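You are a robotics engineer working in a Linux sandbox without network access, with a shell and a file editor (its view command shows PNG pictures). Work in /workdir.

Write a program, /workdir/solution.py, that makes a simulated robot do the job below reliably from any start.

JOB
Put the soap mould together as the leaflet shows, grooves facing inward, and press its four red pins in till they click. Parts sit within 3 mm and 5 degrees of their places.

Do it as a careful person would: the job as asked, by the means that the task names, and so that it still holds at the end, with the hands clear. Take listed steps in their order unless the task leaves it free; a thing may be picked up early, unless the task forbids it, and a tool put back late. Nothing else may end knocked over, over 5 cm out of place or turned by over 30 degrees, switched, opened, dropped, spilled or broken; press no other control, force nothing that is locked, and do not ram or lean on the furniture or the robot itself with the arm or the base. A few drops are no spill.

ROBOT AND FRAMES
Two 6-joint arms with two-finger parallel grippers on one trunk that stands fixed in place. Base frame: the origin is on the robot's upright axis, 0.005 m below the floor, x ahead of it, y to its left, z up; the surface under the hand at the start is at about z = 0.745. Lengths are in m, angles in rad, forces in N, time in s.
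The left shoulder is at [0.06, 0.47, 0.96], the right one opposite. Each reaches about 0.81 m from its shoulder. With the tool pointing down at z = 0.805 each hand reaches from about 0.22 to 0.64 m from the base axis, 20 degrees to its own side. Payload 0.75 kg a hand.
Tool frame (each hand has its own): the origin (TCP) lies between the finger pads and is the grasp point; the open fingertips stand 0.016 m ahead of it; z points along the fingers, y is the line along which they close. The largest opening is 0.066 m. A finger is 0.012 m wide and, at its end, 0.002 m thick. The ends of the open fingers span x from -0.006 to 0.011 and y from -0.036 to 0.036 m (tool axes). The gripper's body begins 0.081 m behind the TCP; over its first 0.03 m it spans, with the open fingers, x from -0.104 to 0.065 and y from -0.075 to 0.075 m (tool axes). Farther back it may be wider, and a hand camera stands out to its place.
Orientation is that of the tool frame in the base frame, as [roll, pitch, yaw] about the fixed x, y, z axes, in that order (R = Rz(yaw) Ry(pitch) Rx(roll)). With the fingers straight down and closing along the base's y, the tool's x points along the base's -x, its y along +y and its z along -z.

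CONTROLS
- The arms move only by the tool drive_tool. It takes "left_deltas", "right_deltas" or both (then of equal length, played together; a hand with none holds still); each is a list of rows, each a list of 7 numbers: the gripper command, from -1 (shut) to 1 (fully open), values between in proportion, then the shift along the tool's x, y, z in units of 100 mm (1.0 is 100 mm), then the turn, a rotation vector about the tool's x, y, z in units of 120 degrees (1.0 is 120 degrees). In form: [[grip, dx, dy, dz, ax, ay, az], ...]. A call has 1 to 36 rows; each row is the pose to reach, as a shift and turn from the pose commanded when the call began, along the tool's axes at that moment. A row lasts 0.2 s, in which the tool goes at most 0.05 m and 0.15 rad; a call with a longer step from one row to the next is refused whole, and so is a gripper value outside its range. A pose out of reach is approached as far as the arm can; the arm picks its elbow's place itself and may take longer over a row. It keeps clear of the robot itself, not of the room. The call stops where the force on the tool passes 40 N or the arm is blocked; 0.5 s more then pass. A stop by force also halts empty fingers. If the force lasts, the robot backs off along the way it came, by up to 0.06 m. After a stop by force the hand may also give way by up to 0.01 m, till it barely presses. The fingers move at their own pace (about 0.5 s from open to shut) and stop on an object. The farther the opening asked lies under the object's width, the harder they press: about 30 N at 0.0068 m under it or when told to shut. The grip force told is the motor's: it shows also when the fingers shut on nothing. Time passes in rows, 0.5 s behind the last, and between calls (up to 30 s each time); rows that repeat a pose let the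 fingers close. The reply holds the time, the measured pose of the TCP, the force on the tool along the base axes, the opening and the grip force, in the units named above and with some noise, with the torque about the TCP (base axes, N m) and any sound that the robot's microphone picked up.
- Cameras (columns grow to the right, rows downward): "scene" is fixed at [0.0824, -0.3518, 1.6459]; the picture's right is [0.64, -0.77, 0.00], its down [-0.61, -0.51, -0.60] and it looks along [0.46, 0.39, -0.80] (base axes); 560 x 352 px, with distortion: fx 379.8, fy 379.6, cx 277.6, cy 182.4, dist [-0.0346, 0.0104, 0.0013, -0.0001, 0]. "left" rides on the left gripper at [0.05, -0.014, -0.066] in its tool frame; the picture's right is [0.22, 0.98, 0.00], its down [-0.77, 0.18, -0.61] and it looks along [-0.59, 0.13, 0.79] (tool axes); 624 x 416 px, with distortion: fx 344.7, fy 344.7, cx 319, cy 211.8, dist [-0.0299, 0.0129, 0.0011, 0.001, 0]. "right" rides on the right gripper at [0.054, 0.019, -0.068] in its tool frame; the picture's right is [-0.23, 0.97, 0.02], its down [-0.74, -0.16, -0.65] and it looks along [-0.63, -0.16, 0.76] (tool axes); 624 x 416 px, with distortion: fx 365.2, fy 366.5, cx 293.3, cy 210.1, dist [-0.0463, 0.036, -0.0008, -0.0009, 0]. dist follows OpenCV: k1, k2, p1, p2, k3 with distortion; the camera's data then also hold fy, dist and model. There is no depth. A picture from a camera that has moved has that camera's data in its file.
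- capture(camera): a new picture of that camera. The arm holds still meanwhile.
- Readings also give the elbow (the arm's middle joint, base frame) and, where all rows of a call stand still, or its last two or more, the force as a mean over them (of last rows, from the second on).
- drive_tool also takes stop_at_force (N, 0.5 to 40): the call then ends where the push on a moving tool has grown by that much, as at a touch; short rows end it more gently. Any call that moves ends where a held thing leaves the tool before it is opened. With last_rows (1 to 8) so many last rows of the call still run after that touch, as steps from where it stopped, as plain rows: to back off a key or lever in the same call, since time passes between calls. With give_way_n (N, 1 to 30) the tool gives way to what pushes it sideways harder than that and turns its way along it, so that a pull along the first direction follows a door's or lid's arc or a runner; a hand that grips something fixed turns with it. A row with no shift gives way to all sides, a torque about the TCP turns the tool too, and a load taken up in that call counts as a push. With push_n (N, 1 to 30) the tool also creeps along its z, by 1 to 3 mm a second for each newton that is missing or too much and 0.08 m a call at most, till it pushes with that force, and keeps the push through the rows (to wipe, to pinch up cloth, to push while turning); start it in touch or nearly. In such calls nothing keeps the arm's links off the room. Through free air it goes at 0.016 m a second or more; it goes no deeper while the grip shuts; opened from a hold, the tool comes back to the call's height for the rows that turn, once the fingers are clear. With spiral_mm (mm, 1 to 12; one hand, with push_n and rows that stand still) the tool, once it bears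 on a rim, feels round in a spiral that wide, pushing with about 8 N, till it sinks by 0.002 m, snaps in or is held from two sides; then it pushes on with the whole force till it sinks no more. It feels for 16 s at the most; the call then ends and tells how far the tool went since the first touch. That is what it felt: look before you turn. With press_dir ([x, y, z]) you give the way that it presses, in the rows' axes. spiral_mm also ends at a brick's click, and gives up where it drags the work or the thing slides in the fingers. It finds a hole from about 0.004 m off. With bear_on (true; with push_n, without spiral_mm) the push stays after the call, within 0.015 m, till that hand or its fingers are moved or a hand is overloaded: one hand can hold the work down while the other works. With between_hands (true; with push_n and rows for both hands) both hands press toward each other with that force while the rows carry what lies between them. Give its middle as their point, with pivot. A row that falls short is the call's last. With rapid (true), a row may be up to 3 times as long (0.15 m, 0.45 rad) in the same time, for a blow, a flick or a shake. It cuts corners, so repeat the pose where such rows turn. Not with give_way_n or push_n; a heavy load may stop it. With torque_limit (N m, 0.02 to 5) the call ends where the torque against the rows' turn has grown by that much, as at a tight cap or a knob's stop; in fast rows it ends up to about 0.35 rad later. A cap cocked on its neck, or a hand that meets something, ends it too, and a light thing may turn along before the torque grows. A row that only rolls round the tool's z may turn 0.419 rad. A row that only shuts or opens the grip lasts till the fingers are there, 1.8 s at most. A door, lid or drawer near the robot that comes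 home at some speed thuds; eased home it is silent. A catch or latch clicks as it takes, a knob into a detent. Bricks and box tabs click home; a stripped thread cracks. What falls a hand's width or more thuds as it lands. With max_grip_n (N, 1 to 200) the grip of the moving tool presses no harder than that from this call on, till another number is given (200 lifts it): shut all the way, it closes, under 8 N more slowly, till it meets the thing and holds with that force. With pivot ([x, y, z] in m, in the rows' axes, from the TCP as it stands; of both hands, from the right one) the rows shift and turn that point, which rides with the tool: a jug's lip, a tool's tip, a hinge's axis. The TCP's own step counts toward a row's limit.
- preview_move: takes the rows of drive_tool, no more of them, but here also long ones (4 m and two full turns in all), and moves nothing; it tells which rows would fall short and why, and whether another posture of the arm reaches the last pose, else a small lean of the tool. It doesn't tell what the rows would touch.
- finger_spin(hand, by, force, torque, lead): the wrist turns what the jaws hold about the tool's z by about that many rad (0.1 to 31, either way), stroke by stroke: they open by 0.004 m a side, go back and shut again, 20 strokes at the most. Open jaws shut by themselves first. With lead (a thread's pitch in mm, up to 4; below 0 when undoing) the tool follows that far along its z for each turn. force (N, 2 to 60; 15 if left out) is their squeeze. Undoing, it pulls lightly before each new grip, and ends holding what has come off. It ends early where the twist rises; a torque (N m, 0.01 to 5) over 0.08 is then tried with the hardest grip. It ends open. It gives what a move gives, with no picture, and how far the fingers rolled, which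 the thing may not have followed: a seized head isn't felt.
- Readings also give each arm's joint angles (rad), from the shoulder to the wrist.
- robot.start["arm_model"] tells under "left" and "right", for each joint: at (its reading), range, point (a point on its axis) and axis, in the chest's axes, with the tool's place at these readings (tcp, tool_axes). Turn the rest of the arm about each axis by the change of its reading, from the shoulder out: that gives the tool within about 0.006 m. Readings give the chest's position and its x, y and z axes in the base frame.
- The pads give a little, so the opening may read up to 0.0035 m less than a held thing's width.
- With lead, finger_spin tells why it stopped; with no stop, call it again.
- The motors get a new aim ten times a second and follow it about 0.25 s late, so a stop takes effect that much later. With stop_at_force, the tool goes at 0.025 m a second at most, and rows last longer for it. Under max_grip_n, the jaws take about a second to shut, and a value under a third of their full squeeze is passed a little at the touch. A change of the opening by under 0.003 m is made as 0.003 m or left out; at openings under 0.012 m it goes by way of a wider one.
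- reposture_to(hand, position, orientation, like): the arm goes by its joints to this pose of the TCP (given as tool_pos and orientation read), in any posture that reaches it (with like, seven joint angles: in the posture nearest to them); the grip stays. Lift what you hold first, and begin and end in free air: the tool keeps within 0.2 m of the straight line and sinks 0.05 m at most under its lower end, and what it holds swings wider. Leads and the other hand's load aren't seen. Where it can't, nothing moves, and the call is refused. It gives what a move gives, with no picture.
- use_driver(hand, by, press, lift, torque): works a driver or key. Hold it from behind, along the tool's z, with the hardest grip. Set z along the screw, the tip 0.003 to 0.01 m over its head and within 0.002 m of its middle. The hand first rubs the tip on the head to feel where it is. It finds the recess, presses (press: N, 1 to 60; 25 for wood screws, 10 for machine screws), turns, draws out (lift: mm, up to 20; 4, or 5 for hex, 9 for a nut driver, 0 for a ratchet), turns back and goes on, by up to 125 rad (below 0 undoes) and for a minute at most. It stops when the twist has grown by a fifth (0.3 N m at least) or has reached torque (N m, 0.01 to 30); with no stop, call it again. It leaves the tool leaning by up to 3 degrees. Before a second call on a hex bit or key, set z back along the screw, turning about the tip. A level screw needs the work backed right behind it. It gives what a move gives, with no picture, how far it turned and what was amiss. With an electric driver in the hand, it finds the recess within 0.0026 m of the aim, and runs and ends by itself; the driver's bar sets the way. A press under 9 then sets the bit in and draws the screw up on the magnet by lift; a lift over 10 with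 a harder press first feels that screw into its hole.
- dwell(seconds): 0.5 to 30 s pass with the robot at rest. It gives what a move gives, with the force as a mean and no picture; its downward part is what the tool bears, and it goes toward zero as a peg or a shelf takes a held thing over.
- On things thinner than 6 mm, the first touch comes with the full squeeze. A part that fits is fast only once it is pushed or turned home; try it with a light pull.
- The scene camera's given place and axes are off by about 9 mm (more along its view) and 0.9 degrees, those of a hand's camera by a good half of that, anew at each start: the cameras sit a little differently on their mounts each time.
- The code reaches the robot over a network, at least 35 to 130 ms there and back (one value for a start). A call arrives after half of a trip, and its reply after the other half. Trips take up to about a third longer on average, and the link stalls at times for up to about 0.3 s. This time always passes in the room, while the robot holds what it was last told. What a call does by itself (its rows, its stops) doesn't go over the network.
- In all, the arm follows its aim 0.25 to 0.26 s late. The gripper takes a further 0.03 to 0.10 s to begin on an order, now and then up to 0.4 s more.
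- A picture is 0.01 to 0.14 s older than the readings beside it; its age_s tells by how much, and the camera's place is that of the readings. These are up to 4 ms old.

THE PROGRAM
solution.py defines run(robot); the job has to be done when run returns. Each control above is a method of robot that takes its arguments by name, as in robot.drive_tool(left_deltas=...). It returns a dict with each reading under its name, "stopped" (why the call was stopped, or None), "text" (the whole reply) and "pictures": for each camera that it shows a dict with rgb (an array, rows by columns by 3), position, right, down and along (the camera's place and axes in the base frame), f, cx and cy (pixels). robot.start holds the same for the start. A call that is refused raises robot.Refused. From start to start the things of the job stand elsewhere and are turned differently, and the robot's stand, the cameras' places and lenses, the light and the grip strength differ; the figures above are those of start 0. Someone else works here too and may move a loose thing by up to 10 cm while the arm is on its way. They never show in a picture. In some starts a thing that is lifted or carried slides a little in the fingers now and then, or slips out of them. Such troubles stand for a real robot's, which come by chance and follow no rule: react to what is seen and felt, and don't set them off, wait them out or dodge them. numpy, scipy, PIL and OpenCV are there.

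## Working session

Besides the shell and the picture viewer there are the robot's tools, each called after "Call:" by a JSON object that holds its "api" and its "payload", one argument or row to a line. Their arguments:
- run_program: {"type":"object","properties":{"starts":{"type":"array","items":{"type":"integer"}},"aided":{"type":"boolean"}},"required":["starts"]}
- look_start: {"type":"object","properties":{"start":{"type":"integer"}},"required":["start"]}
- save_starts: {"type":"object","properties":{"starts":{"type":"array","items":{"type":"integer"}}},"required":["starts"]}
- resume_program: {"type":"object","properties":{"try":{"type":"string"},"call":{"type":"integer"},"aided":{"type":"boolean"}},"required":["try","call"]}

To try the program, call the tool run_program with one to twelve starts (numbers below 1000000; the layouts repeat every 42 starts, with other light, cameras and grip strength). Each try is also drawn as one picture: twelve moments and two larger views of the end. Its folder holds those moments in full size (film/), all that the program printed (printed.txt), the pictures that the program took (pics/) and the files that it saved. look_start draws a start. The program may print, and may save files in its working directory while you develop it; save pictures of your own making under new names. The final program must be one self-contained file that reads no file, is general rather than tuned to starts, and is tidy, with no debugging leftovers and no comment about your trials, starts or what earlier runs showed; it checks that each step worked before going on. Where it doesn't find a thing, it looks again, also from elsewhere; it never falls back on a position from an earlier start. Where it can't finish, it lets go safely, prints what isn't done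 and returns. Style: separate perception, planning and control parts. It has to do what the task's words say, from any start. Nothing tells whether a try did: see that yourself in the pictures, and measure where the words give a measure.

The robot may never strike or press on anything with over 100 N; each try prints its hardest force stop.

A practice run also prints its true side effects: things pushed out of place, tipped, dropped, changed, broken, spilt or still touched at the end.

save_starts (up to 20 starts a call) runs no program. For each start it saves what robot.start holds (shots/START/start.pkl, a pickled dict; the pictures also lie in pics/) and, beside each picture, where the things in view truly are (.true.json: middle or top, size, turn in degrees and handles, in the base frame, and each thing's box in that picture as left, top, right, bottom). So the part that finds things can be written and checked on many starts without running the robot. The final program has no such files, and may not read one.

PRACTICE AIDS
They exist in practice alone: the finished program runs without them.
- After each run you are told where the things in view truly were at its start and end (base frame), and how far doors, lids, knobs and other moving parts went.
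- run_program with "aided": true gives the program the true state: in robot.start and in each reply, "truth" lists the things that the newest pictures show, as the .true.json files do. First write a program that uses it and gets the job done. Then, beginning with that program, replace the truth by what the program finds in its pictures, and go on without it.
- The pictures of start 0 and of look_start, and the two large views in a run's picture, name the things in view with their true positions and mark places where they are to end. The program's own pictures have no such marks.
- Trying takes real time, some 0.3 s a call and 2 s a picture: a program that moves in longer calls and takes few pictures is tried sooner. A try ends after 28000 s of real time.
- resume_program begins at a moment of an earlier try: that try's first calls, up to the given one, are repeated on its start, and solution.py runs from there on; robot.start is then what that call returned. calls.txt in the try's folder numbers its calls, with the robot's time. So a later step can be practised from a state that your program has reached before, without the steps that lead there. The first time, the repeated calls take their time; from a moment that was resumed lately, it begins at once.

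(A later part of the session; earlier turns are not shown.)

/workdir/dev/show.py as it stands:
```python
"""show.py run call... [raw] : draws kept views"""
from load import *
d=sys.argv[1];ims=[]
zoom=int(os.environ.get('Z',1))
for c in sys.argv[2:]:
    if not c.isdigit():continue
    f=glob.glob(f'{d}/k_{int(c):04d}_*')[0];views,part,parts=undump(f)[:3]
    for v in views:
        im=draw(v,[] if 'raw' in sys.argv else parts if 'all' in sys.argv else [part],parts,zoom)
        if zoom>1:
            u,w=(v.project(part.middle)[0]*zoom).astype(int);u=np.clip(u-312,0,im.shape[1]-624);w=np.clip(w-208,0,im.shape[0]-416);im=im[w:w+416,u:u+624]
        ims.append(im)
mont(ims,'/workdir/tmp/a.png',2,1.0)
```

```bash
cd /workdir && cat src/j_*.py
```

```text
# ==================================================================================================
# Control: looking, picking and handing over
# ==================================================================================================

PADS = shift(z=0.01)  # where a hand grips, from its TCP
TIP = (0, 0, FINGERTIP)
HAND_AIM = np.array([2, 1, 2, 55, 100, 40])  # tolerances for an open hand, in mm and mrad
GUIDED_AIM = np.array([0.35, 0.35, 0.9, 40, 25, 10])  # and for work among the parts of the mould


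class Skills:
    def __init__(self, driver, bench):
        self.driver, self.bench = driver, bench

    def go(self, arm, posture):
        """Takes an arm to a posture through free air, sending the other one to rest if need be."""
        other = self.bench.other(arm)
        crowded = gap_between(arm.balls(posture, loaded=True), other.balls()) < ELBOW_ROOM
        way = plan_transit(self.bench, arm, posture)
        if (crowded or way is None) and not other.load:
            if (away := plan_transit(self.bench, other, other.rest)) is not None:
                self.driver.transit(other, away)
                way = plan_transit(self.bench, arm, posture)
        if way is None:
            raise Setback(f"the {arm.side} arm finds no free way")
        self.driver.transit(arm, way)

    def stand_by(self, arm, postures, part=None):
        """Takes the free hand to where it can watch a part while the other arm takes some postures."""
        self.driver.jaws[arm] = arm.opening = FULL_OPENING
        self.go(arm, plan_watch(self.bench, arm, postures, part))

    def look(self, arm, target, distance, earlier=()):
        self.driver.jaws[arm] = arm.opening = FULL_OPENING
        self.go(arm, plan_look(self.bench, arm, target, distance, earlier))
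        return self.driver.capture(arm)

    def reach(self, arm, goal, laxity):
        """Takes the open hand straight to a pose, to within some multiple of the usual tolerances."""
        ran, touching = self.driver.glide(arm, goal, stop_at_force=20), self.driver.push[arm] > 5
        if not ran or touching and length(offset(arm.tool(), goal)[:3]) > 0.004:
            raise Setback(f"the {arm.side} hand met something")
        self.driver.hem_in(arm, touching)
        self.driver.settle(arm, PADS, goal @ PADS, laxity * HAND_AIM, tries=3)
        if length(offset(arm.tool() @ PADS, goal @ PADS)[:3]) > 0.008:
            raise Setback(f"the {arm.side} hand fell short")

    def rise(self, arm, height=HOVER):
        """Lifts the hand straight up by a height, or as far as the arm reaches."""
        goals = shift(z=np.linspace(0, height, 13)) @ arm.tool()
        self.driver.glide(arm, goals[np.cumprod(within_reach(arm, goals)).sum() - 1])

    def grip(self, arm, part, width):
        self.driver.set_jaws(arm, 0, rows=4)
        note(" grip", arm.opening / MM, width / MM, self.driver.reading[f"{arm.side}_gripper_force"])  #DBG
        if not max(width - 0.0055, EMPTY_OPENING) < arm.opening < width + 0.003:
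            self.driver.set_jaws(arm, max(width, arm.opening) + 0.012)
            raise Setback(f"the {arm.side} hand missed the {part.kind}")
        arm.load, arm.hold, arm.failures = part, inverse(arm.tool()) @ part.pose, 0

    def release(self, arm, room):
        arm.load = None
        self.driver.set_jaws(arm, min(arm.opening + room, FULL_OPENING), rows=3)
        self.driver.hem_in(arm, False)

    def take(self, arm, part, grasp):
        """Looks at a resting part twice, comes straight down on it and grips it."""
        driver, bench = self.driver, self.bench
        variant = pick_variants(part)[0][pick_costs(bench, arm, part, grasp[None]).argmin()]
        overview = self.look(arm, part.middle, 0.15 + 0.3 * part.size[0])
        if not track_part([overview], bench, part):
            raise Setback(f"the {part.kind} is not where it was")
        hovers = arm.solve(shift(z=HOVER + np.arange(4) * 0.02) @ part.pose @ variant @ grasp.poses)
        self.go(arm, hovers[np.minimum(bench.clearance(*arm.balls(hovers)), 0.008).argmax()])
        close_up = driver.capture(arm)
        if not track_part([overview, close_up], bench, part) or belied([close_up], bench, [part]):
            raise Setback(f"the {part.kind} has been moved")
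        goal = part.pose @ variant @ grasp.poses
        driver.jaws[arm] = pick_openings(bench, part, goal[None], grasp.widths[None])[0][0]
        goal = shift(z=max(bench.table - lowest_tip(goal, driver.jaws[arm]) - 0.5 * MM, 0)) @ goal
        self.reach(arm, shift(z=0.03) @ goal, 1.2)
        self.reach(arm, goal, 0.8)
        self.grip(arm, part, grasp.widths)
        arm.hold = arm.hold @ variant

    def pick(self, arm, part, grasp):
        self.take(arm, part, grasp)
        self.rise(arm, HOVER + 0.01)

    def slide(self, arm, part, grasp, motion):
        """Moves a part along the table without lifting it."""
        self.take(arm, part, grasp)
        try:
            self.driver.glide(arm, shift(z=0.001) @ motion @ arm.tool())
        finally:
            self.release(arm, 0.012)
        self.rise(arm)

    def hand_over(self, giver, grasp):
        driver, bench = self.driver, self.bench
        taker, part = bench.other(giver), giver.load
        self.go(giver, giver.solve(plan_meeting(bench, giver, grasp) @ inverse(giver.hold)))
        self.stand_by(taker, [giver.joints])
        views = [driver.capture(taker), driver.capture(giver)]
        find_load(views, bench, giver, carried=True)
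        self.go(taker, taker.solve(part.pose @ grasp.poses @ shift(z=-HOVER)))
        views.append(driver.capture(taker))
        found = find_load(views, bench, giver)
        keep("hold", views, part, bench.parts)  #DBG
        if not found:
            raise Setback(f"the {part.kind} cannot be made out in the {giver.side} hand")
        goal = part.pose @ grasp.poses
        driver.jaws[taker] = grasp.widths + 0.014
        try:
            self.reach(taker, goal @ shift(z=-0.03), 2)
            self.reach(taker, goal, 0.8)
            self.grip(taker, part, grasp.widths)
            self.release(giver, 0.018)
        finally:
            idle = giver if taker.load else taker
            driver.glide(idle, plan_retreat(bench, idle), LOADED_PACE)

    def put_down(self, arm, goal):
        driver, part = self.driver, arm.load
        self.go(arm, arm.solve(shift(z=HOVER + 0.02) @ goal))
        for height in (0.02, *np.arange(0.012, -0.011, -0.003)):
            if not driver.glide(arm, shift(z=height) @ goal) or driver.push[arm] > 3:
                break
        self.release(arm, 0.02)
        part.pose = goal @ arm.hold
        self.rise(arm)

    def press_home(self, pin):
        """Bears down on a pin with the shut fingertips, harder and harder till it clicks."""
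        driver, bench = self.driver, self.bench
        arm, goal = plan_press(bench, pin)
        edge = apply(inverse(goal), pin.top)
        driver.jaws[arm] = 0
        self.go(arm, arm.solve(shift(z=HOVER) @ goal))
        self.stand_by(bench.other(arm), [arm.joints, arm.solve(goal)], pin)
        self.inspect(pin)
        if pin.checked:
            return
        goal = shift(*pin.top - apply(goal, edge)) @ goal
        self.reach(arm, shift(z=0.006) @ goal, 0.7)
        driver.hem_in(arm)
        clicks, force, home = driver.clicks, 2, pin.top[2] - bench.misses(pin)[0, 2]
        point = apply(arm.tool(), edge)
        while driver.clicks == clicks and force < 36 and point[2] > home - 0.004:
            ran = driver.press(arm, point, np.r_[pin.top[:2], point[2] - 0.002], force)
            before, point = point, apply(arm.tool(), edge)
            note(" press", force, driver.push[arm], (point - np.r_[pin.top[:2], home]) / MM, np.array(driver.reading[f"{arm.side}_ft_force"]))  #DBG
            sunk = before[2] - point[2]
            force = max(force + 3 * (sunk < 0.0015) - 3 * (sunk > 0.004), 2) if ran else np.inf
        if driver.clicks > clicks and force < 36:  # the catch takes a little short of home
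            driver.press(arm, point, np.r_[pin.top[:2], point[2] - 0.002], force)
        pin.checked = driver.clicks > clicks or abs(point[2] - home) < 0.0035
        pin.pose = bench.seat_pose("pin", pin.seat) @ shift(z=0 if pin.checked else max(point[2] - home, 0))
        driver.press(arm, point, point + [0, 0, 0.006], -3)
        self.rise(arm)

    def coax_home(self, wall):
        """Gives a short wall that rests in the notches, or a wall under it, a push so that it drops home."""
        driver, bench = self.driver, self.bench
        arm, touch, opening, part, step = plan_coax(bench, wall)
        contact, back = inverse(part.pose) @ touch, shift(*-STAND_OFF * unit(step))
        wall.pushes += 1
        driver.jaws[arm] = opening
        self.go(arm, arm.solve(shift(z=HOVER) @ back @ touch))
        self.stand_by(bench.other(arm), [arm.joints, arm.solve(touch)], wall)
        self.inspect(wall)
        if wall.checked:
            return
        touch = part.pose @ contact
        self.reach(arm, shift(z=0.03) @ back @ touch, 1.5)
        self.reach(arm, shift(z=0.002) @ back @ touch, 1)
        goal = shift(*step) @ shift(z=-0.4 * length(step)) @ touch  # sinking, so as not to hold the wall up
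        driver.hem_in(arm)
        driver.glide(arm, goal, CREEPING_PACE)
        lag = np.inf
        for _ in range(2):
            point = apply(arm.tool(), TIP)
            left = apply(goal, TIP) - point
            note(" pushed", -left @ unit(step) / MM, -left / MM, np.array(driver.reading[f"{arm.side}_ft_force"]))  #DBG
            gain, lag = lag - left @ unit(step), left @ unit(step)
            if lag < 0.8 * MM or gain < 0.5 * MM:
                break
            driver.trim(arm, point, np.r_[left, 0, 0, 0], gauge(wall.pose, GUIDED_AIM), may_turn=False)
        note(" pushed", (apply(arm.tool(), TIP) - apply(goal, TIP)) @ unit(step) / MM, np.array(driver.reading[f"{arm.side}_ft_force"]))  #DBG
        driver.glide(arm, back @ arm.tool())
        self.rise(arm)
        self.inspect(wall)
        if not wall.checked and wall.pushes % 5 == 0:
            raise Setback("the short wall does not drop home")

    def inspect(self, part):
        """Measures where a part that has been let go in the mould has come to rest."""
        bench = self.bench
        views = [self.driver.capture(arm) for arm in bench.arms]
        found = find_seated(views, bench, part)
        keep("placed", views, part, bench.parts)  #DBG
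        if found:
            track_mould(views, bench)
            bench.judge(part)
        if not found or part.seat is None:
            raise Setback(f"the {part.kind} does not sit in its place")

    def draw_base(self, arm, tool, hook, distance):
        """Hooks the shut fingers behind the liner and draws the base toward the robot."""
        driver, base = self.driver, self.bench.base
        way, fingers = -base.pose[:3, 1], finger_points(0, np.linspace(FINGERTIP, 0, 17)).reshape(-1, 3)
        low = apply(inverse(base.pose) @ tool, fingers) - hook
        slack = low[low[:, 2] < LINER[2] * MM, 1].min()
        driver.jaws[arm] = 0
        self.go(arm, arm.solve(shift(z=HOVER) @ tool))
        self.reach(arm, shift(z=0.01) @ tool, 1.5)
        driver.glide(arm, shift(z=-0.004) @ tool)
        for aim in np.arange(0.004, slack + distance + 0.04, 0.004):
            ran = driver.drag(arm, shift(*aim * way) @ shift(z=-0.008) @ tool)
            moved = arm.tool()[:3, 3] - tool[:3, 3]
            note(" drag", aim / MM, moved @ base.pose[:3, :3] / MM, np.array(driver.reading[f"{arm.side}_ft_force"]))  #DBG
            if not ran or moved @ way > slack + distance - 0.003:
                break
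        base.pose = drawn(base, hook, moved @ way - slack)
        self.rise(arm)


# ==================================================================================================
# Control: setting a part into its seat while the other hand's camera watches
# ==================================================================================================

OVER, UNDER = 0.0022, 0.0028  # how far over a gate a part is centred, and how far under it is then sent
STEP_DOWN = 0.005  # so little that a part which is caught bears only a few newtons
FLOOR, LEDGE = (0.0, "base"), (LAP, "long wall")  # the seat and the notches' floor, taken as gates
HEAD_START = 0.005  # by which one end of a bar goes in before the other
LODGING = 5  # mm by which a short wall is set toward the robot, so that the notches guide and bear it
AIR_AIM = np.array([2, 2, 2, 15, 8, 3.5])  # tolerances for a bar in free air, in mm and mrad
PIN_AIM = np.array([2, 2, 2, 14, 14, 200])


class Fitting:
    """One hand's work of setting its load into a seat.

    The part is turned only in free air; among the other parts it is guided by pure shifts.
    """

    def __init__(self, skills, arm, index):
        self.skills, self.driver, self.bench = skills, skills.driver, skills.bench
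        self.arm, self.part, self.index = arm, arm.load, index
        self.gates = GATES[self.part.kind][:1 if self.part.kind == "short wall" else None]
        self.catches = dict.fromkeys([*self.gates, FLOOR, LEDGE], 0)  # how often it was caught at each
        self.seen = False  # whether the part has been made out since it was carried
        self.choose_variant(0)
        self.aim_at(self.gates[0])

    def choose_variant(self, reluctance):
        arm, variants = self.arm, seat_variants(self.part)[0]
        costs = place_costs(self.bench, arm, self.part, self.index, grasp_of(arm), 0.03)[:, 0]
        costs += reluctance * travel(arm.joints, arm.solve(self.seat @ variants @ inverse(arm.hold)))
        if not np.isfinite(costs.min()):
            raise Setback(f"the {self.part.kind} has slid too far in the fingers")
        self.variant = variants[costs.argmin()]

    def aim_at(self, gate):
        """Aims at a gate: clear of the liner, and elsewhere a little otherwise after each catch."""
        count = self.catches[gate]
        spiral = 0.15 * count * np.array([np.cos(2.4 * count), np.sin(2.4 * count)])
        self.aside = MM * np.array([0, -0.7 - 0.5 * min(count, 4)] if gate[1] == "base" else spiral)
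        if self.part.kind == "short wall":
            sideways = -0.6 if gate == LEDGE else 0.35 * (-1) ** count * ((count % 7 + 1) // 2)
            self.aside = MM * np.array([-LODGING * SEATS["short wall"][self.index][1, 0], sideways])
        self.gate, self.level = gate, gate[0] * MM * self.part.scale

    @property
    def seat(self):
        return self.bench.seat_pose(self.part.kind, self.index)

    def goal(self, height, tilt=0.0):
        """Where the part should be with its lower end at a height over the gate."""
        height += self.level + abs(tilt) * CORNER_Y * MM
        berth = self.bench.berth(self.part.kind, self.index, self.gate)
        return berth @ shift(*self.aside, height) @ turn("y", tilt) @ self.variant

    def leads(self):
        """The part's points that are to pass the gate, and their ways to where they are to pass it."""
        passing = self.seat @ shift(*self.aside, self.level) @ self.variant
        proper, actual = self.bench.crossings(self.part.kind, self.index, self.gate)
        points = apply(self.part.pose @ inverse(passing), proper)
        return points, actual - points

    def heights(self):
        return -self.leads()[1][:, 2]

    def pending(self):
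        """Which of these points are not through: still over the gate, or gone down beside it."""
        astray = np.abs(self.leads()[1] @ self.seat[:3, :2]) / MM
        return (self.heights() > -1.2 * MM) | (astray > (8, 2.5 if "divider" in self.part.kind else 8)).any(1)

    def watch(self):
        """Measures the part and the mould anew; tells whether the part was made out."""
        views = [self.driver.capture(arm) for arm in self.bench.arms]
        found = find_load(views, self.bench, self.arm, carried=not self.seen)
        self.seen |= found
        keep("watch", views, self.part, self.bench.parts)  #DBG
        track_mould(views, self.bench, self.arm if found else None)
        note(" AT", self.level / MM, -self.leads()[1] @ self.seat[:3, :3] / MM, "push", self.driver.push[self.arm], "" if found else "BLIND")  #DBG
        keep("watch", views, self.part, self.bench.parts)  #DBG
        return found

    def approach(self):
        arm, watcher = self.arm, self.bench.other(self.arm)
        heights = OVER, -self.level, HOVER + 0.015 - self.level
        postures = [arm.solve(self.goal(height) @ inverse(arm.hold)) for height in heights]
        self.skills.go(arm, postures[-1])
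        self.skills.stand_by(watcher, postures)
        self.watch()
        self.choose_variant(1.0)

    def slant(self):
        """The tilt that sends one end ahead: that which is farther from the hand."""
        if self.part.kind in ("pin", "long wall"):
            return 0.0
        side = -np.copysign(1, (self.variant @ inverse(self.arm.hold) @ PADS)[0, 3])
        return side * HEAD_START / length(np.subtract(*self.leads()[0]))

    def line_up(self):
        """Turns the part to suit its seat while it sinks through free air, the joints' play taken up."""
        arm, driver = self.arm, self.driver
        driver.hem_in(arm, False)
        for laxity in (1, 1.3, 1.8):
            tilt, tolerances = self.slant(), laxity * (PIN_AIM if self.part.kind == "pin" else AIR_AIM)
            for height in (0.036, 0.024):
                driver.glide(arm, self.goal(height, tilt) @ inverse(arm.hold))
            if not self.watch():
                raise Setback(f"the {self.part.kind} cannot be made out in the {arm.side} hand")
            for height in np.linspace(self.heights().min() - 0.003, 0.008, 5):
                if driver.settle(arm, arm.hold, self.goal(height, self.slant()), tolerances, tries=1):
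                    return

    def guide(self, height, leading=slice(None), force=2, trims=4):
        """Shifts the part till its leading points are a height over the gate, or under it, or it bears."""
        def wanted():
            ways = self.leads()[1][leading]
            return np.r_[ways.mean(0)[:2], height + (ways[:, 2].min() if height < 0 else ways[:, 2].max())]

        for extra in range(-int(abs(wanted()[2]) / STEP_DOWN), trims + 1):
            point, way, extra = self.leads()[0][leading].mean(0), wanted(), max(extra, 0)
            centred = length(way[:2]) < (0.4 + 0.06 * extra) * MM
            if way[2] > -1 * MM if height < 0 else centred and abs(way[2]) < 1.5 * MM:
                break
            way[2] = np.clip(way[2] - 0.6 * MM * extra * (height < 0), -STEP_DOWN, 2 * STEP_DOWN)
            self.driver.hem_in(self.arm, self.gate != self.gates[0] or self.heights().min() + way[2] < 1.5 * MM)
            self.driver.trim(self.arm, point, np.r_[way, 0, 0, 0], gauge(self.seat, GUIDED_AIM), may_turn=False)
            note("  guide", height / MM, -self.leads()[1] @ self.seat[:3, :3] / MM, self.driver.push[self.arm])  #DBG
            lag = self.leads()[0][leading, 2].mean() - point[2] - way[2]
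            if lag > 1.5 * MM and self.driver.push[self.arm] > force:
                break

    def thread(self, gate):
        """Takes the part through a gate, its lower end first; tells whether the way down is open."""
        first = gate == self.gates[0]
        self.aim_at(gate)
        for _ in range(4):
            pending, heights = self.pending(), self.heights()
            if not pending.any():
                break
            leading = pending & ((heights < heights[pending].min() + 0.0025) | (gate[1] == "base"))
            if not 0.8 * MM < heights[leading].min() < 0.006:
                self.guide(0.005, leading, trims=0)
                self.watch()
            self.guide(OVER, leading, trims=7)
            for depth in (UNDER, 1.6 * UNDER):  # farther, if it is too near the gate to tell
                self.guide(-min(depth, self.level), leading, force=2 if first and pending.all() else 3.5)
                self.watch()
                if not -2 * MM < self.heights()[leading].max() < -0.6 * MM:
                    break
            if self.pending()[leading].any():
                note("CAUGHT", self.part.kind, self.index, self.gate[0], leading, self.pending())  #DBG
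                self.catches[gate] += 1
                if first and self.pending().all() or abs(self.part.pose[2, 0]) > 0.07:
                    return False
            self.aim_at(gate)
        note("THROUGH", self.part.kind, self.index, self.gate[0], self.pending(), "attempt", self.catches[gate])  #DBG
        return not self.pending().any()

    def go_in(self):
        for _ in range(7):
            self.line_up()
            if all(self.thread(gate) for gate in self.gates):
                return
            self.aim_at(self.gates[0])
            self.guide(0.005, trims=0)
        raise Setback(f"the {self.part.kind} does not go in")

    def set_down(self):
        if self.part.kind == "pin":  # it would jam if it were held all the way
            return self.guide(0.012 - self.level)
        if self.part.kind == "short wall":  # it finds its laps best by its own weight
            self.aim_at(LEDGE)
            return self.guide(OVER, trims=1)
        self.aim_at(FLOOR)
        if self.part.kind != "long wall":
            self.aside = np.zeros(2)
            return self.guide(-0.1 * MM, force=5)
        for inward in (0.15 * MM, 0.8 * MM):  # till an end lies against the liner
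            self.aside = np.array([0, inward])
            self.guide(0)
            self.watch()
            gaps = self.leads()[1] @ self.seat[:3, 1] - inward
            if gaps.min() < 0 or gaps.max() < 0.8 * MM:
                break

    def let_go(self):
        part = self.part
        self.skills.release(self.arm, 0.026 if part.kind == "long wall" else 0.014)
        part.pose, part.seat = part.pose @ inverse(self.variant), self.index
        self.skills.rise(self.arm)

    def perform(self):
        self.approach()
        checkpoint(self.skills.job, "over")  #DBG
        try:
            self.go_in()
            self.set_down()
        except Setback:
            self.aim_at(self.gates[0])
            if not self.pending().any():  # to lift it now could carry other parts along
                self.let_go()
            raise
        self.let_go()
        if self.part.kind != "pin":
            self.driver.set_jaws(self.arm, FULL_OPENING, rows=1)
            self.skills.inspect(self.part)
```

```bash
cd /workdir && cat src/k_*.py; ls runs | tail -40; cat tools/n.sh tools/ov.sh tools/td.sh
```

```text
# ==================================================================================================
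# The job
# ==================================================================================================

NOMINAL_TABLE = 0.745
MOST_STEPS, MOST_SETBACKS = 150, 8  # in all, and in a row
MOST_SETBACKS = 6  #DBG
MISHAPS = Setback, ValueError, LookupError, cv2.error  # the latter from a fit with nothing to go on
SURVEYS = (((0.28, 0.02), (0.34, 0.24), (0.56, 0.22), (0.47, 0.35), (0.6, 0.44), (0.38, 0.46)),
           ((0.36, 0.08), (0.22, 0.16), (0.26, 0.38), (0.5, 0.56), (0.7, 0.5), (0.68, 0.3), (0.45, 0.2)))


class Job:
    def __init__(self, robot):
        self.driver = Driver(robot)
        self.bench = Bench(self.driver.arms, NOMINAL_TABLE)
        self.skills = Skills(self.driver, self.bench)
        self.skills.job = self  #DBG
        self.router = None
        self.agenda = [self.get_bearings, self.take_stock, self.draw_base_near]  # to do before going on
        self.reviewed = False  # whether the mould has been looked over since it was last touched

    def locate_base(self):
        bench, views = self.bench, [self.driver.capture()]
        for arm in bench.arms:
            self.skills.go(arm, arm.rest)
        base = None if bench.setbacks else find_base(views + [self.driver.capture()], bench.table)
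        for x, y in np.roll([(0.46, 0.06), (0.46, -0.06), (0.46, 0.2), (0.46, -0.2), (0.36, 0.01)],
                            -bench.setbacks, 0):
            if base is None:
                arm = bench.arms[int(y < 0)]
                base = find_base([self.skills.look(arm, np.array([x, y, bench.table]), 0.42)], bench.table)
                self.skills.go(arm, arm.rest)
        if base is None:
            raise Setback("the mould's base is not to be seen")
        bench.base = base

    def get_bearings(self):
        """Finds the base, and calibrates both arms on it."""
        bench, views = self.bench, []
        for arm in bench.arms:
            arm.set_errors(0 * arm.errors)
        self.locate_base()
        for arm in bench.arms:
            for posture in plan_calibration(bench, arm, 11):
                self.skills.go(arm, posture)
                views.append(self.driver.capture(arm))
            self.skills.go(arm, arm.rest)
        views = calibrate(bench.arms, bench.base, views)
        if min(sum(view.arm is arm for view in views) for arm in bench.arms) < 8 - bench.setbacks:
            raise Setback("the pictures of the base disagree")
        for arm in bench.arms:
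            arm.tint = find_tint([view for view in views if view.arm is arm], bench.base)
        keep("calibrated", views, bench)  #DBG
        bench.table, bench.homes["base"] = bench.base.pose[2, 3], Part("base", bench.base.pose, 1)
        bench.parts = [bench.base, find_leaflet(views + [self.driver.capture()], bench)]

    def look_at_mould(self, count=2):
        """Finds the mould anew in at least so many views, and gives them."""
        bench, views = self.bench, []
        for distance, arm in itertools.product((0.3, 0.36, 0.44), bench.arms):
            if not arm.load:
                views.append(self.skills.look(arm, bench.base.middle, distance, views))
                if len(views) >= count and find_mould(views, bench):
                    return views
        raise Setback("the mould is not to be found")

    def take_stock(self, views=()):
        """Looks over the table for the loose things, and again from elsewhere if any are lacking."""
        bench, views = self.bench, list(views)
        for targets in SURVEYS:
            for arm, sign in zip(bench.arms, (1, -1)):
                for target in np.c_[np.multiply(targets, [1, sign]), [bench.table] * len(targets)]:
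                    if not len(bench.outline) or bench.inset(target) > -0.03:
                        views.append(self.skills.look(arm, target, 0.35))
                self.skills.go(arm, arm.rest)
            keep("stock", views, bench)  #DBG
            bench.outline = find_outline(views, bench)
            bench.fence = find_fence(bench.outline)
            find_stock(views, bench)
            note("STOCK", len(bench.parts), [kind for kind in SEATS if lacking(bench, kind)])  #DBG
            sure = all(part.quality > GOOD for part in bench.loose)
            if sure and not any(lacking(bench, kind) for kind in (*SEATS, "block")):
                break

    def draw_base_near(self):
        for _ in range(3):
            if plan := plan_draw(self.bench):
                self.skills.draw_base(*plan)
                self.look_at_mould()

    def review(self):
        views = self.look_at_mould(4)
        keep("review", views, self.bench)  #DBG
        review_mould(views, self.bench)
        self.reviewed = True

    def recover(self):
        """Gets the hands clear after a setback, and looks at things anew."""
        bench = self.bench
        self.get_clear()
        views = self.look_at_mould()
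        if any(arm.load for arm in bench.arms):
            review_mould(views, bench)
        else:
            self.take_stock(views)

    def get_clear(self):
        bench = self.bench
        for arm in bench.arms:
            if arm.load and arm.opening < EMPTY_OPENING:
                bench.parts.remove(arm.load)
                arm.load = None
        for arm in bench.arms:
            if bench.clearance(*arm.balls(loaded=True)) < ELBOW_ROOM / 2:
                self.skills.rise(arm)

    def advance(self):
        """Takes the next step toward filling one of the seats whose turn it is."""
        bench, skills, self.reviewed = self.bench, self.skills, False
        kinds, indices = zip(*bench.due_seats)
        for arm in bench.arms:
            if arm.load and arm.load.kind != kinds[0]:
                return skills.put_down(arm, plan_lay_aside(bench, arm))
        for part in bench.mould[1:]:
            if not part.checked and not any(arm.load for arm in bench.arms):
                return skills.press_home(part) if part.kind == "pin" else skills.coax_home(part)
        if kinds[0] == "pin" and not any(arm.load for arm in bench.arms) and (plan := plan_slide(bench)):
            return skills.slide(*plan)
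        if not self.router or self.router.sample.kind != kinds[0]:
            self.router = Router(bench, kinds[0])
        step = self.router.next_step(indices)
        note("ROUTE", harness.rdesc(step))  #DBG
        if step.action == "pick":
            skills.pick(step.arm, step.part, step.target)
        elif step.action == "hand over":
            skills.hand_over(step.arm, step.target)
        elif step.action == "put down":
            skills.put_down(step.arm, step.target)
        else:
            Fitting(skills, step.arm, step.target).perform()

    def work(self):
        bench, fewest = self.bench, len(self.bench.open_seats)
        for _ in range(MOST_STEPS):
            if 14 - len(bench.open_seats) >= harness.STOP: return  #DBG
            if bench.setbacks >= MOST_SETBACKS or self.reviewed and not bench.open_seats:
                break
            try:
                if self.agenda:
                    self.agenda[0]()
                    self.agenda.pop(0)
                elif bench.open_seats:
                    self.advance()
                else:
                    self.review()
                checkpoint(self, f"step{14 - len(bench.open_seats)}")  #DBG
            except MISHAPS as setback:
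                if not isinstance(setback, Setback): note("CRASH", harness.traceback.format_exc())  #DBG
                print(f"Setback: {setback}.")
                note("SETBACK", setback)  #DBG
                bench.setbacks += 1
                for arm in bench.arms:
                    arm.failures += 1
                if bench.parts and self.recover not in self.agenda:
                    self.agenda.insert(0, self.recover)
                checkpoint(self, "setback")  #DBG
            if len(bench.open_seats) < fewest:
                bench.setbacks, fewest = 0, len(bench.open_seats)
        self.finish()

    def finish(self):
        """Lays down what is still held, takes the hands away and tells how the job stands."""
        bench = self.bench
        for arm in bench.arms * 3:
            with suppress(*MISHAPS):
                self.get_clear()
                if arm.load:
                    self.skills.put_down(arm, plan_lay_aside(bench, arm))
        for arm in bench.arms:
            with suppress(*MISHAPS):
                self.skills.go(arm, arm.rest)
        undone = [kind for kind, _ in bench.open_seats]
        undone += [part.kind for part in bench.parts if part.checked and not bench.sits(part)]
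        for kind in SEATS:
            if kind in undone:
                print(f"Not done: {undone.count(kind)} of the {kind}s are not in place.")
        if not undone:
            print("The mould is put together and its pins are pressed home.")
        note("FINISH", undone)  #DBG


def run(robot):
    Job(robot).work()
030_start18
030_start2
030_start3
030_start5
030_start7
031_start44
031_start45
031_start52
031_start60
032_start42
032_start43
032_start46
032_start50
032_start51
032_start53
033_start101
033_start84
033_start85
033_start87
033_start88
033_start89
033_start91
033_start93
033_start95
033_start97
033_start98
033_start99
034_start100
034_start101
034_start102
034_start103
034_start127
034_start131
034_start86
034_start90
034_start92
034_start94
034_start96
034_start99
035_start96
#!/bin/bash
# n.sh run from to [pattern]
awk -v a=$2 -v b=$3 '$1>=a && $1<=b' runs/$1/notes.txt | grep -E "${4:- AT |CAUGHT|THROUGH|feel|SETBACK|press|TEXT}" | sed -E 's/^ *([0-9]+) +[0-9.]+ +/\1 /; s/([0-9]\.[0-9]{2})[0-9]/\1/g' | cut -c1-${W:-170}
#!/bin/bash
# ov.sh RUN : one line per start
for r in runs/$1_*; do echo -n "${r#runs/}: "; grep -E "ROUTE|THROUGH|SETBACK|snap|CRASH|END|thud|force" $r/notes.txt | sed -E 's/^ *([0-9]+) +[0-9.]+ +/\1 /; s/^[0-9]+ THROUGH .* attempt (.*)/\1/; s/^([0-9]+) ROUTE ([0-9]+)\.. (.)[a-z]* ?(.)[a-z]* pick (.).*/|\1 \3\4\2\5/; s/^[0-9]+ ROUTE .* hand over.*/>/; s/^[0-9]+ ROUTE .* put down.*/_/; s/^[0-9]+ ROUTE .* fit . (.).*/#\1:/; s/^([0-9]+) SETBACK (the |there is )?(.*)/[\1 \3]/; s/^.*heard: snap.*/*/; s/^([0-9]+) .*thud.*/(\1 thud)/; s/^([0-9]+) TEXT.*force.*/(\1 F)/; s/cannot be made out in the/unseen/; s/long divider/ld/; s/short divider/sd/; s/ arm cannot reach that far/ reach/; s/END cpu ([0-9]+).* real ([0-9]+).*/END \1 \2/' | tr '\n'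 ' '; echo; done
#!/bin/bash
export OPENBLAS_NUM_THREADS=1; cd /workdir
P=tmp/a.png python dev/t_drop.py $(sed -n '1~2p' tmp/drops) > tmp/o1 2>&1 & P=tmp/b.png python dev/t_drop.py $(sed -n '2~2p' tmp/drops) > tmp/o2 2>&1; wait; cat tmp/o1 tmp/o2 | sed 's/_stock.pkl//; s/short divider/sd/g; s/long divider/ld/g; s/short wall/sw/g; s/long wall/lw/g; s/ tilt / t/g; s/ -> err / e/g; s/03._start//'
```

```bash
cd /workdir && tools/ov.sh 034 | grep -E "start(94|131)"; W=190 tools/n.sh 034_start94 0 9999 "ROUTE|SETBACK|INJECT|PLACED|STOCK|THROUGH|FINISH" | head -90
```

```text
034_start131: |81 lw7L > #0: 0 |142 lw0L [150 long wall slipped out of the left hand] |180 lw1L [188 long wall slipped out of the left hand] |218 lw1L #1: 0 |263 sw0L #1: 2 |414 sw6L > (424 thud) [425 short wall slipped out of the left hand] |455 sw7L > #0: 1 |562 pn2R #2: 0 * |629 pn2R #3: (642 thud) [643 pin slipped out of the right hand] (644 thud) |699 pn3L #3: 0 * |770 pn4R (776 F) [776 right hand met something] |833 pn6R _ |853 pn0R #1: 0 * [912 no way to put in a pin] [968 no way to put in a pin] [1024 no way to put in a pin] [1080 no way to put in a pin] [1136 no way to put in a pin] [1192 no way to put in a pin] 1194 END 585 3384 
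034_start94: |106 lw0L #0: 0 |148 lw0L [156 long wall slipped out of the left hand] |212 lw0L #1: 0 |258 sw0L #1: [271 short wall slipped out of the left hand] |327 sw0L #1: [437 short wall does not go in] #1: [544 short wall does not go in] _ |557 sw0L #1: [670 short wall does not go in] #1: [775 short wall does not go in] _ |788 sw2L #0: 0 [837 short wall does not sit in its place] 839 END 434 2425 
80 STOCK 17 ['pin']
106 STOCK 18 []
106 ROUTE 0.1 long wall pick L x0 z21 t15u at [417.9 318.7]
115 ROUTE 0.0 long wall fit L 0
137 THROUGH long wall 0 3.90 [0.0 0.0] attempt 0
148 PLACED long wall 0 True [0.3 -1.6 0.8 0.3 0.5 0.1 0.4 -0.6 0.4]
148 ROUTE 0.0 long wall pick L x0 z21 t-0d at [363.9 581.5]
156 SETBACK the long wall slipped out of the left hand
186 PLACED long wall 0 True [0.4 -1.7 0.4 0.4 0.4 0.4 0.4 -0.8 0.4]
186 STOCK 18 []
212 PLACED long wall 0 True [0.4 -1.9 0.2 0.4 0.4 0.3 0.4 -0.9 0.3]
212 STOCK 18 []
212 ROUTE 0.3 long wall pick L x-14 z21 t15u at [363.8 579.1]
220 ROUTE 0.0 long wall fit L 1
246 THROUGH long wall 1 3.90 [0.0 0.0] attempt 0
258 PLACED long wall 1 True [-0.0 0.2 0.4 -0.0 -0.3 0.5 -0.0 -0.1 0.4]
258 ROUTE 0.1 short wall pick L x-14 z21 t-0u at [349.7 466.3]
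268 ROUTE 0.0 short wall fit L 1
269 TEXT INJECT short wall [425.6 246.6 861.5]
271 SETBACK the short wall slipped out of the left hand
301 PLACED long wall 1 True [0.3 -0.5 0.8 0.3 -1.1 0.6 0.4 -0.7 0.7]
301 PLACED long wall 0 True [0.4 -1.1 0.1 0.4 0.0 0.6 0.3 -0.8 0.4]
301 STOCK 15 ['short wall', 'short divider']
327 PLACED long wall 1 True [0.3 -0.1 0.8 0.3 -0.8 0.7 0.3 -0.5 0.8]
327 PLACED long wall 0 True [0.3 -1.0 0.5 0.3 -0.3 0.4 0.3 -0.9 0.5]
327 STOCK 16 ['short wall', 'short divider']
327 ROUTE 0.1 short wall pick L x-14 z21 t-0u at [455.5 410.9]
335 ROUTE 0.0 short wall fit L 1
437 SETBACK the short wall does not go in
441 PLACED long wall 1 True [0.4 -0.2 0.1 0.4 -1.7 0.9 0.3 -0.4 0.5]
441 PLACED long wall 0 True [0.1 -0.8 0.4 0.1 -0.8 0.3 0.1 -1.0 0.4]
441 ROUTE 2.0 short wall fit L 1
544 SETBACK the short wall does not go in
548 PLACED long wall 1 True [1.0 0.8 0.3 1.0 0.1 0.9 0.9 0.5 0.6]
548 PLACED long wall 0 True [-0.2 -1.1 -0.1 -0.2 -0.4 0.5 -0.3 -1.6 0.2]
548 ROUTE 4.9 short wall put down L [615.7 536.9 787.8]
557 ROUTE 0.3 short wall pick L x14 z21 t15d at [610.0 540.0]
566 ROUTE 0.0 short wall fit L 1
670 SETBACK the short wall does not go in
674 PLACED long wall 1 True [0.7 0.5 0.6 0.7 -0.7 0.4 0.8 -0.3 0.5]
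674 PLACED long wall 0 True [-0.2 -1.1 0.2 -0.2 -0.2 0.6 -0.3 -1.0 0.4]
674 ROUTE 2.0 short wall fit L 1
775 SETBACK the short wall does not go in
779 PLACED long wall 1 True [0.7 1.4 0.4 0.7 -0.4 0.5 0.7 -0.5 0.4]
779 PLACED long wall 0 True [-0.5 -0.5 1.2 -0.5 -0.6 0.9 -0.5 -0.7 1.1]
779 PLACED short wall 1 False [-0.1 5.3 5.6 -0.1 6.3 7.7 -0.5 7.4 6.6]
779 ROUTE 7.3 short wall put down L [573.4 531.9 784.1]
788 ROUTE 2.6 short wall pick L x-28 z21 t-27u at [431.3 235.9]
798 ROUTE 0.9 short wall fit L 0
829 THROUGH short wall 0 41.80 [0.0 0.0] attempt 0
837 PLACED short wall 0 False [-5.4 -8.0 21.5 -5.4 -10.2 21.9 -5.5 -8.5 21.7]
837 SETBACK the short wall does not sit in its place
839 FINISH ['short wall', 'short wall', 'pin', 'pin', 'pin', 'pin', 'long divider', 'long divider', 'short divider', 'short divider', 'short divider', 'short divider', 'long wall', 'long wal
```

```bash
cd /workdir && ls runs/034_start94 | head -50; ls runs/034_start94/film; W=200 tools/n.sh 034_start94 268 345 "."  | head -70
```

```text
calls.txt
ck_0054_step0.pkl
ck_0106_step0.pkl
ck_0115_step0.pkl
ck_0119_over.pkl
ck_0148_step1.pkl
ck_0156_setback.pkl
ck_0212_step1.pkl
ck_0220_step1.pkl
ck_0224_over.pkl
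ck_0258_step2.pkl
ck_0268_step2.pkl
ck_0271_setback.pkl
ck_0327_step2.pkl
ck_0335_step2.pkl
ck_0339_over.pkl
ck_0437_setback.pkl
ck_0441_step2.pkl
ck_0445_over.pkl
ck_0544_setback.pkl
ck_0548_step2.pkl
ck_0557_step2.pkl
ck_0566_step2.pkl
ck_0570_over.pkl
ck_0670_setback.pkl
ck_0674_step2.pkl
ck_0678_over.pkl
ck_0775_setback.pkl
ck_0779_step2.pkl
ck_0788_step2.pkl
ck_0798_step2.pkl
ck_0803_over.pkl
ck_0837_setback.pkl
film
film.png
k_0053_calibrated.pkl
k_0080_stock.pkl
k_0106_stock.pkl
k_0108_part.pkl
k_0110_part.pkl
k_0119_watch.pkl
k_0123_watch.pkl
k_0129_watch.pkl
k_0137_watch.pkl
k_0143_watch.pkl
k_0148_placed.pkl
k_0150_part.pkl
k_0152_part.pkl
k_0186_stock.pkl
k_0212_stock.pkl
00_0s.png
01_29s.png
02_58s.png
03_95s.png
04_166s.png
05_227s.png
06_323s.png
07_442s.png
08_626s.png
09_853s.png
10_950s.png
11_1055s.png
268 CHECKPOINT step2
268 costs [5.9 0.0 1.4 0.0]
268 ROUTE 0.0 short wall fit L 1
269 TEXT INJECT short wall [425.6 246.6 861.5]
271 SETBACK the short wall slipped out of the left hand
271 CHECKPOINT setback
275 base 0.99 [447.7 129.3 766.1]
275 mould 0.64 [447.8 127.2 749.4] -79.92
301 seated long wall 1 [53.3 49.3 49.2 49.2 49.3]
301 PLACED long wall 1 True [0.3 -0.5 0.8 0.3 -1.1 0.6 0.4 -0.7 0.7]
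301 seated long wall 0 [68.4 64.3 64.3 64.3 64.2]
301 PLACED long wall 0 True [0.4 -1.1 0.1 0.4 0.0 0.6 0.3 -0.8 0.4]
301 seated short wall 0 [15.4 11.4 12.2 12.1 10.0 8.6 9.6 7.3 7.8 11.0 12.1 12.9 10.6 10.7 11.8 10.4 10.9]
301 seated short wall 1 [12.7 8.7 4.3 9.0 10.7 7.6 6.3 7.9 7.8 8.6 5.3 10.4 11.5 10.7 3.9 8.5 9.7]
301 guesses long wall [87.4 77.6 45.7 42.0 41.4 38.5 34.4 29.8 14.8 12.2 12.0 10.4]
301 guesses long wall [87.4 77.6 45.7 42.0 41.4 38.5 34.4 29.8 14.8 12.2 12.0 10.4]
301 guesses long wall [87.4 83.6 83.3 82.9 82.9 77.6 73.4 73.3 73.3 72.2 65.3 65.3]
301 guesses long wall [87.4 83.6 83.3 82.9 82.9 77.6 73.4 73.3 73.3 72.2 65.3 65.3]
301 guesses long divider [55.2 42.2 30.1 29.3 28.4 26.9 25.6 24.4 13.4 11.9 11.4 11.0]
301 guesses long divider [55.2 42.2 30.1 29.3 28.4 26.9 25.6 24.4 13.4 11.9 11.4 11.0]
301 guesses long divider [80.0 74.7 74.7 71.5 65.2 65.2 57.8 57.8 57.5 57.5 56.8 56.8]
301 guesses long divider [80.0 74.7 74.7 71.5 65.2 65.2 57.8 57.8 57.5 57.5 56.8 56.8]
301 guesses block [77.0 37.6 19.8 18.5 18.1 16.7 16.7 16.3 15.7 15.4 15.2 15.1]
301 guesses pin [59.3 59.0 56.0 55.5 54.4 53.2 52.6 51.8 50.7 50.2 45.8 34.7]
301 STOCK 15 ['short wall', 'short divider']
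327 seated long wall 1 [58.9 55.2 54.9 54.9 54.9]
327 PLACED long wall 1 True [0.3 -0.1 0.8 0.3 -0.8 0.7 0.3 -0.5 0.8]
327 seated long wall 0 [62.6 58.4 58.5 58.5 58.5]
327 PLACED long wall 0 True [0.3 -1.0 0.5 0.3 -0.3 0.4 0.3 -0.9 0.5]
327 seated short wall 0 [23.7 19.7 10.8 14.0 19.2 7.7 5.7 8.1 6.9 11.9 8.0 8.4 7.7 16.2 9.6 9.9 16.7]
327 seated short wall 1 [12.5 8.5 4.0 8.9 9.0 6.4 4.6 7.0 6.4 7.9 5.9 8.3 8.4 8.7 5.3 8.9 8.8]
327 guesses long wall [88.1 80.5 46.2 46.1 44.6 39.8 37.1 31.1]
327 guesses long wall [88.1 80.5 46.2 46.1 44.6 39.8 37.1 31.1]
327 guesses long wall [88.1 83.6 83.3 83.3 83.3 80.5 73.7 73.6 73.0 72.7 70.2 69.9]
327 guesses long wall [88.1 83.6 83.3 83.3 83.3 80.5 73.7 73.6 73.0 72.7 70.2 69.9]
327 guesses long divider [51.1 31.6 31.4 29.5 27.6 27.3 25.2 24.6 23.3 19.4 14.3 14.1]
327 guesses long divider [51.1 36.4 31.6 31.4 29.5 27.6 27.3 25.2 24.6 23.3 19.4 14.3]
327 guesses long divider [77.3 77.3 74.3 74.3 69.0 69.0 58.8 58.8 54.5 54.5 51.3 51.3]
327 guesses long divider [77.3 77.3 74.3 74.3 69.0 69.0 58.8 58.8 54.5 54.5 51.3 51.3]
327 guesses block [78.2 39.5 29.2 28.9 28.3 22.6 20.5 19.1 18.8 18.8 18.3 17.6]
327 guesses pin [61.2 60.6 60.6 60.4 59.2 56.7 55.1 54.3 53.4 52.2 51.3 46.5]
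327 STOCK 16 ['short wall', 'short divider']
327 CHECKPOINT step2
327 costs [2.0 0.1]
327 ROUTE 0.1 short wall pick L x-14 z21 t-0u at [455.5 410.9]
329 follow short wall 1 0.72 [-0.3 0.2 0.1 0.5 0.1 0.7]
329 slide [33.1 34.2 38.0 72.8 35.6 28.9 26.3] 0.05
331 follow short wall 1 0.74 [0.2 0.1 0.0 0.4 -0.1 -0.6]
331 slide [35.8 36.7 39.7 74.5 38.7 31.9 29.7] 0.02
332 settle [1.4 0.4 1.2 2.0 -2.5 3.0] -0.45
333 settle [-0.5 -0.8 0.1 -0.2 -1.2 3.1] 0.57
334 grip 14.60 15.50 32.70
335 CHECKPOINT step2
335 costs [6.2 0.0]
335 ROUTE 0.0 short wall fit L 1
336 watcher 1.06 0.88 [130.7 176.9 106.3]
339 load 0.66 0.66 [0.1 0.3 2.3 -2.0 -26.3 5.7] 14.60
339 slide [23.4 23.4 22.4 67.2 18.1 15.3 20.2] 0.72
339 mould [0.2 0.3 -0.4] [0.3 -0.6 0.3 -0.0] [0.7 -0.1 0.7 -0.8]
339 AT 42.36 [-1.6 -3.0 35.3 -2.3 -4.4 29.6] push -0.25 
339 CHECKPOINT over
343 load 0.69 0.69 [-0.1 0.1 -0.0 -5.9 0.2 -2.0] 14.60
343 mould [0.1 0.2 -0.2] [0.2 -0.5 0.2 -0.0] [0.8 -0.3 0.8 -0.8]
343 AT 42.36 [-0.5 0.2 29.0 -1.4 0.3 22.5] push 0.25 
343 settle [1.1 -0.3 -4.1 3.6 -6.4 -0.7] 0.25
343 shift [1.8 -1.1 -2.2] [0.2 0.1 -0.0 0.6 -0.1 -0.2]
344 settle [-0.4 1.0 -0.1 12.4 2.6 -0.2] -0.12
344 shift [-0.0 -3.8 -4.0] [0.4 0.1 -0.2 0.1 0.1 -0.7]
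345 guide 5.00 [0.5 -1.4 20.1 -0.4 -0.3 15.6] 1.84
345 shift [-4.1 1.8 -5.6] [-0.2 -0.0 0.2 -0.2 -0.3 -0.2]
```

```bash
cd /workdir && export OPENBLAS_NUM_THREADS=1; cat dev/stockpic.py; python dev/stockpic.py short_wall 034_start94:327; cp tmp/a.png tmp/b.png; python dev/show.py runs/034_start94 343
```

```text
# stockpic.py kind run:call ... : closest views of what was found of a kind after a stock
exec(open('/workdir/dev/load.py').read())
kind=sys.argv[1].replace('_',' ');ims=[]
for a in sys.argv[2:]:
    d,c=a.split(':');c=int(c)
    views,_=undump(f'runs/{d}/k_{c:04d}_stock.pkl');B=undump(sorted(glob.glob(f'runs/{d}/ck_{c:04d}_*'))[0]).bench
    ps=[p for p in B.loose if p.kind==kind]
    for p in ps:print(a,(p.middle*1e3).round(),'up',p.pose[2,:3],'q %.2f'%p.quality,p.askew)
    ref=min(ps,key=lambda p:p.pose[2,2]-p.askew) if ps and not os.environ.get('H') else [p for p in B.parts if p.kind=='holder'][0]
    for v in closest_views(views,ref,3):
        im=draw(v,ps,B.parts,1);u,w=v.project(ref.middle)[0].astype(int);u=np.clip(u-160,0,304);w=np.clip(w-130,0,156)
        ims.append(im[w:w+260,u:u+320])
mont(ims,'/workdir/tmp/a.png',3,1.3)
034_start94:327 [456. 411. 771.] up [0. 0. 1.] q 0.88 False
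```

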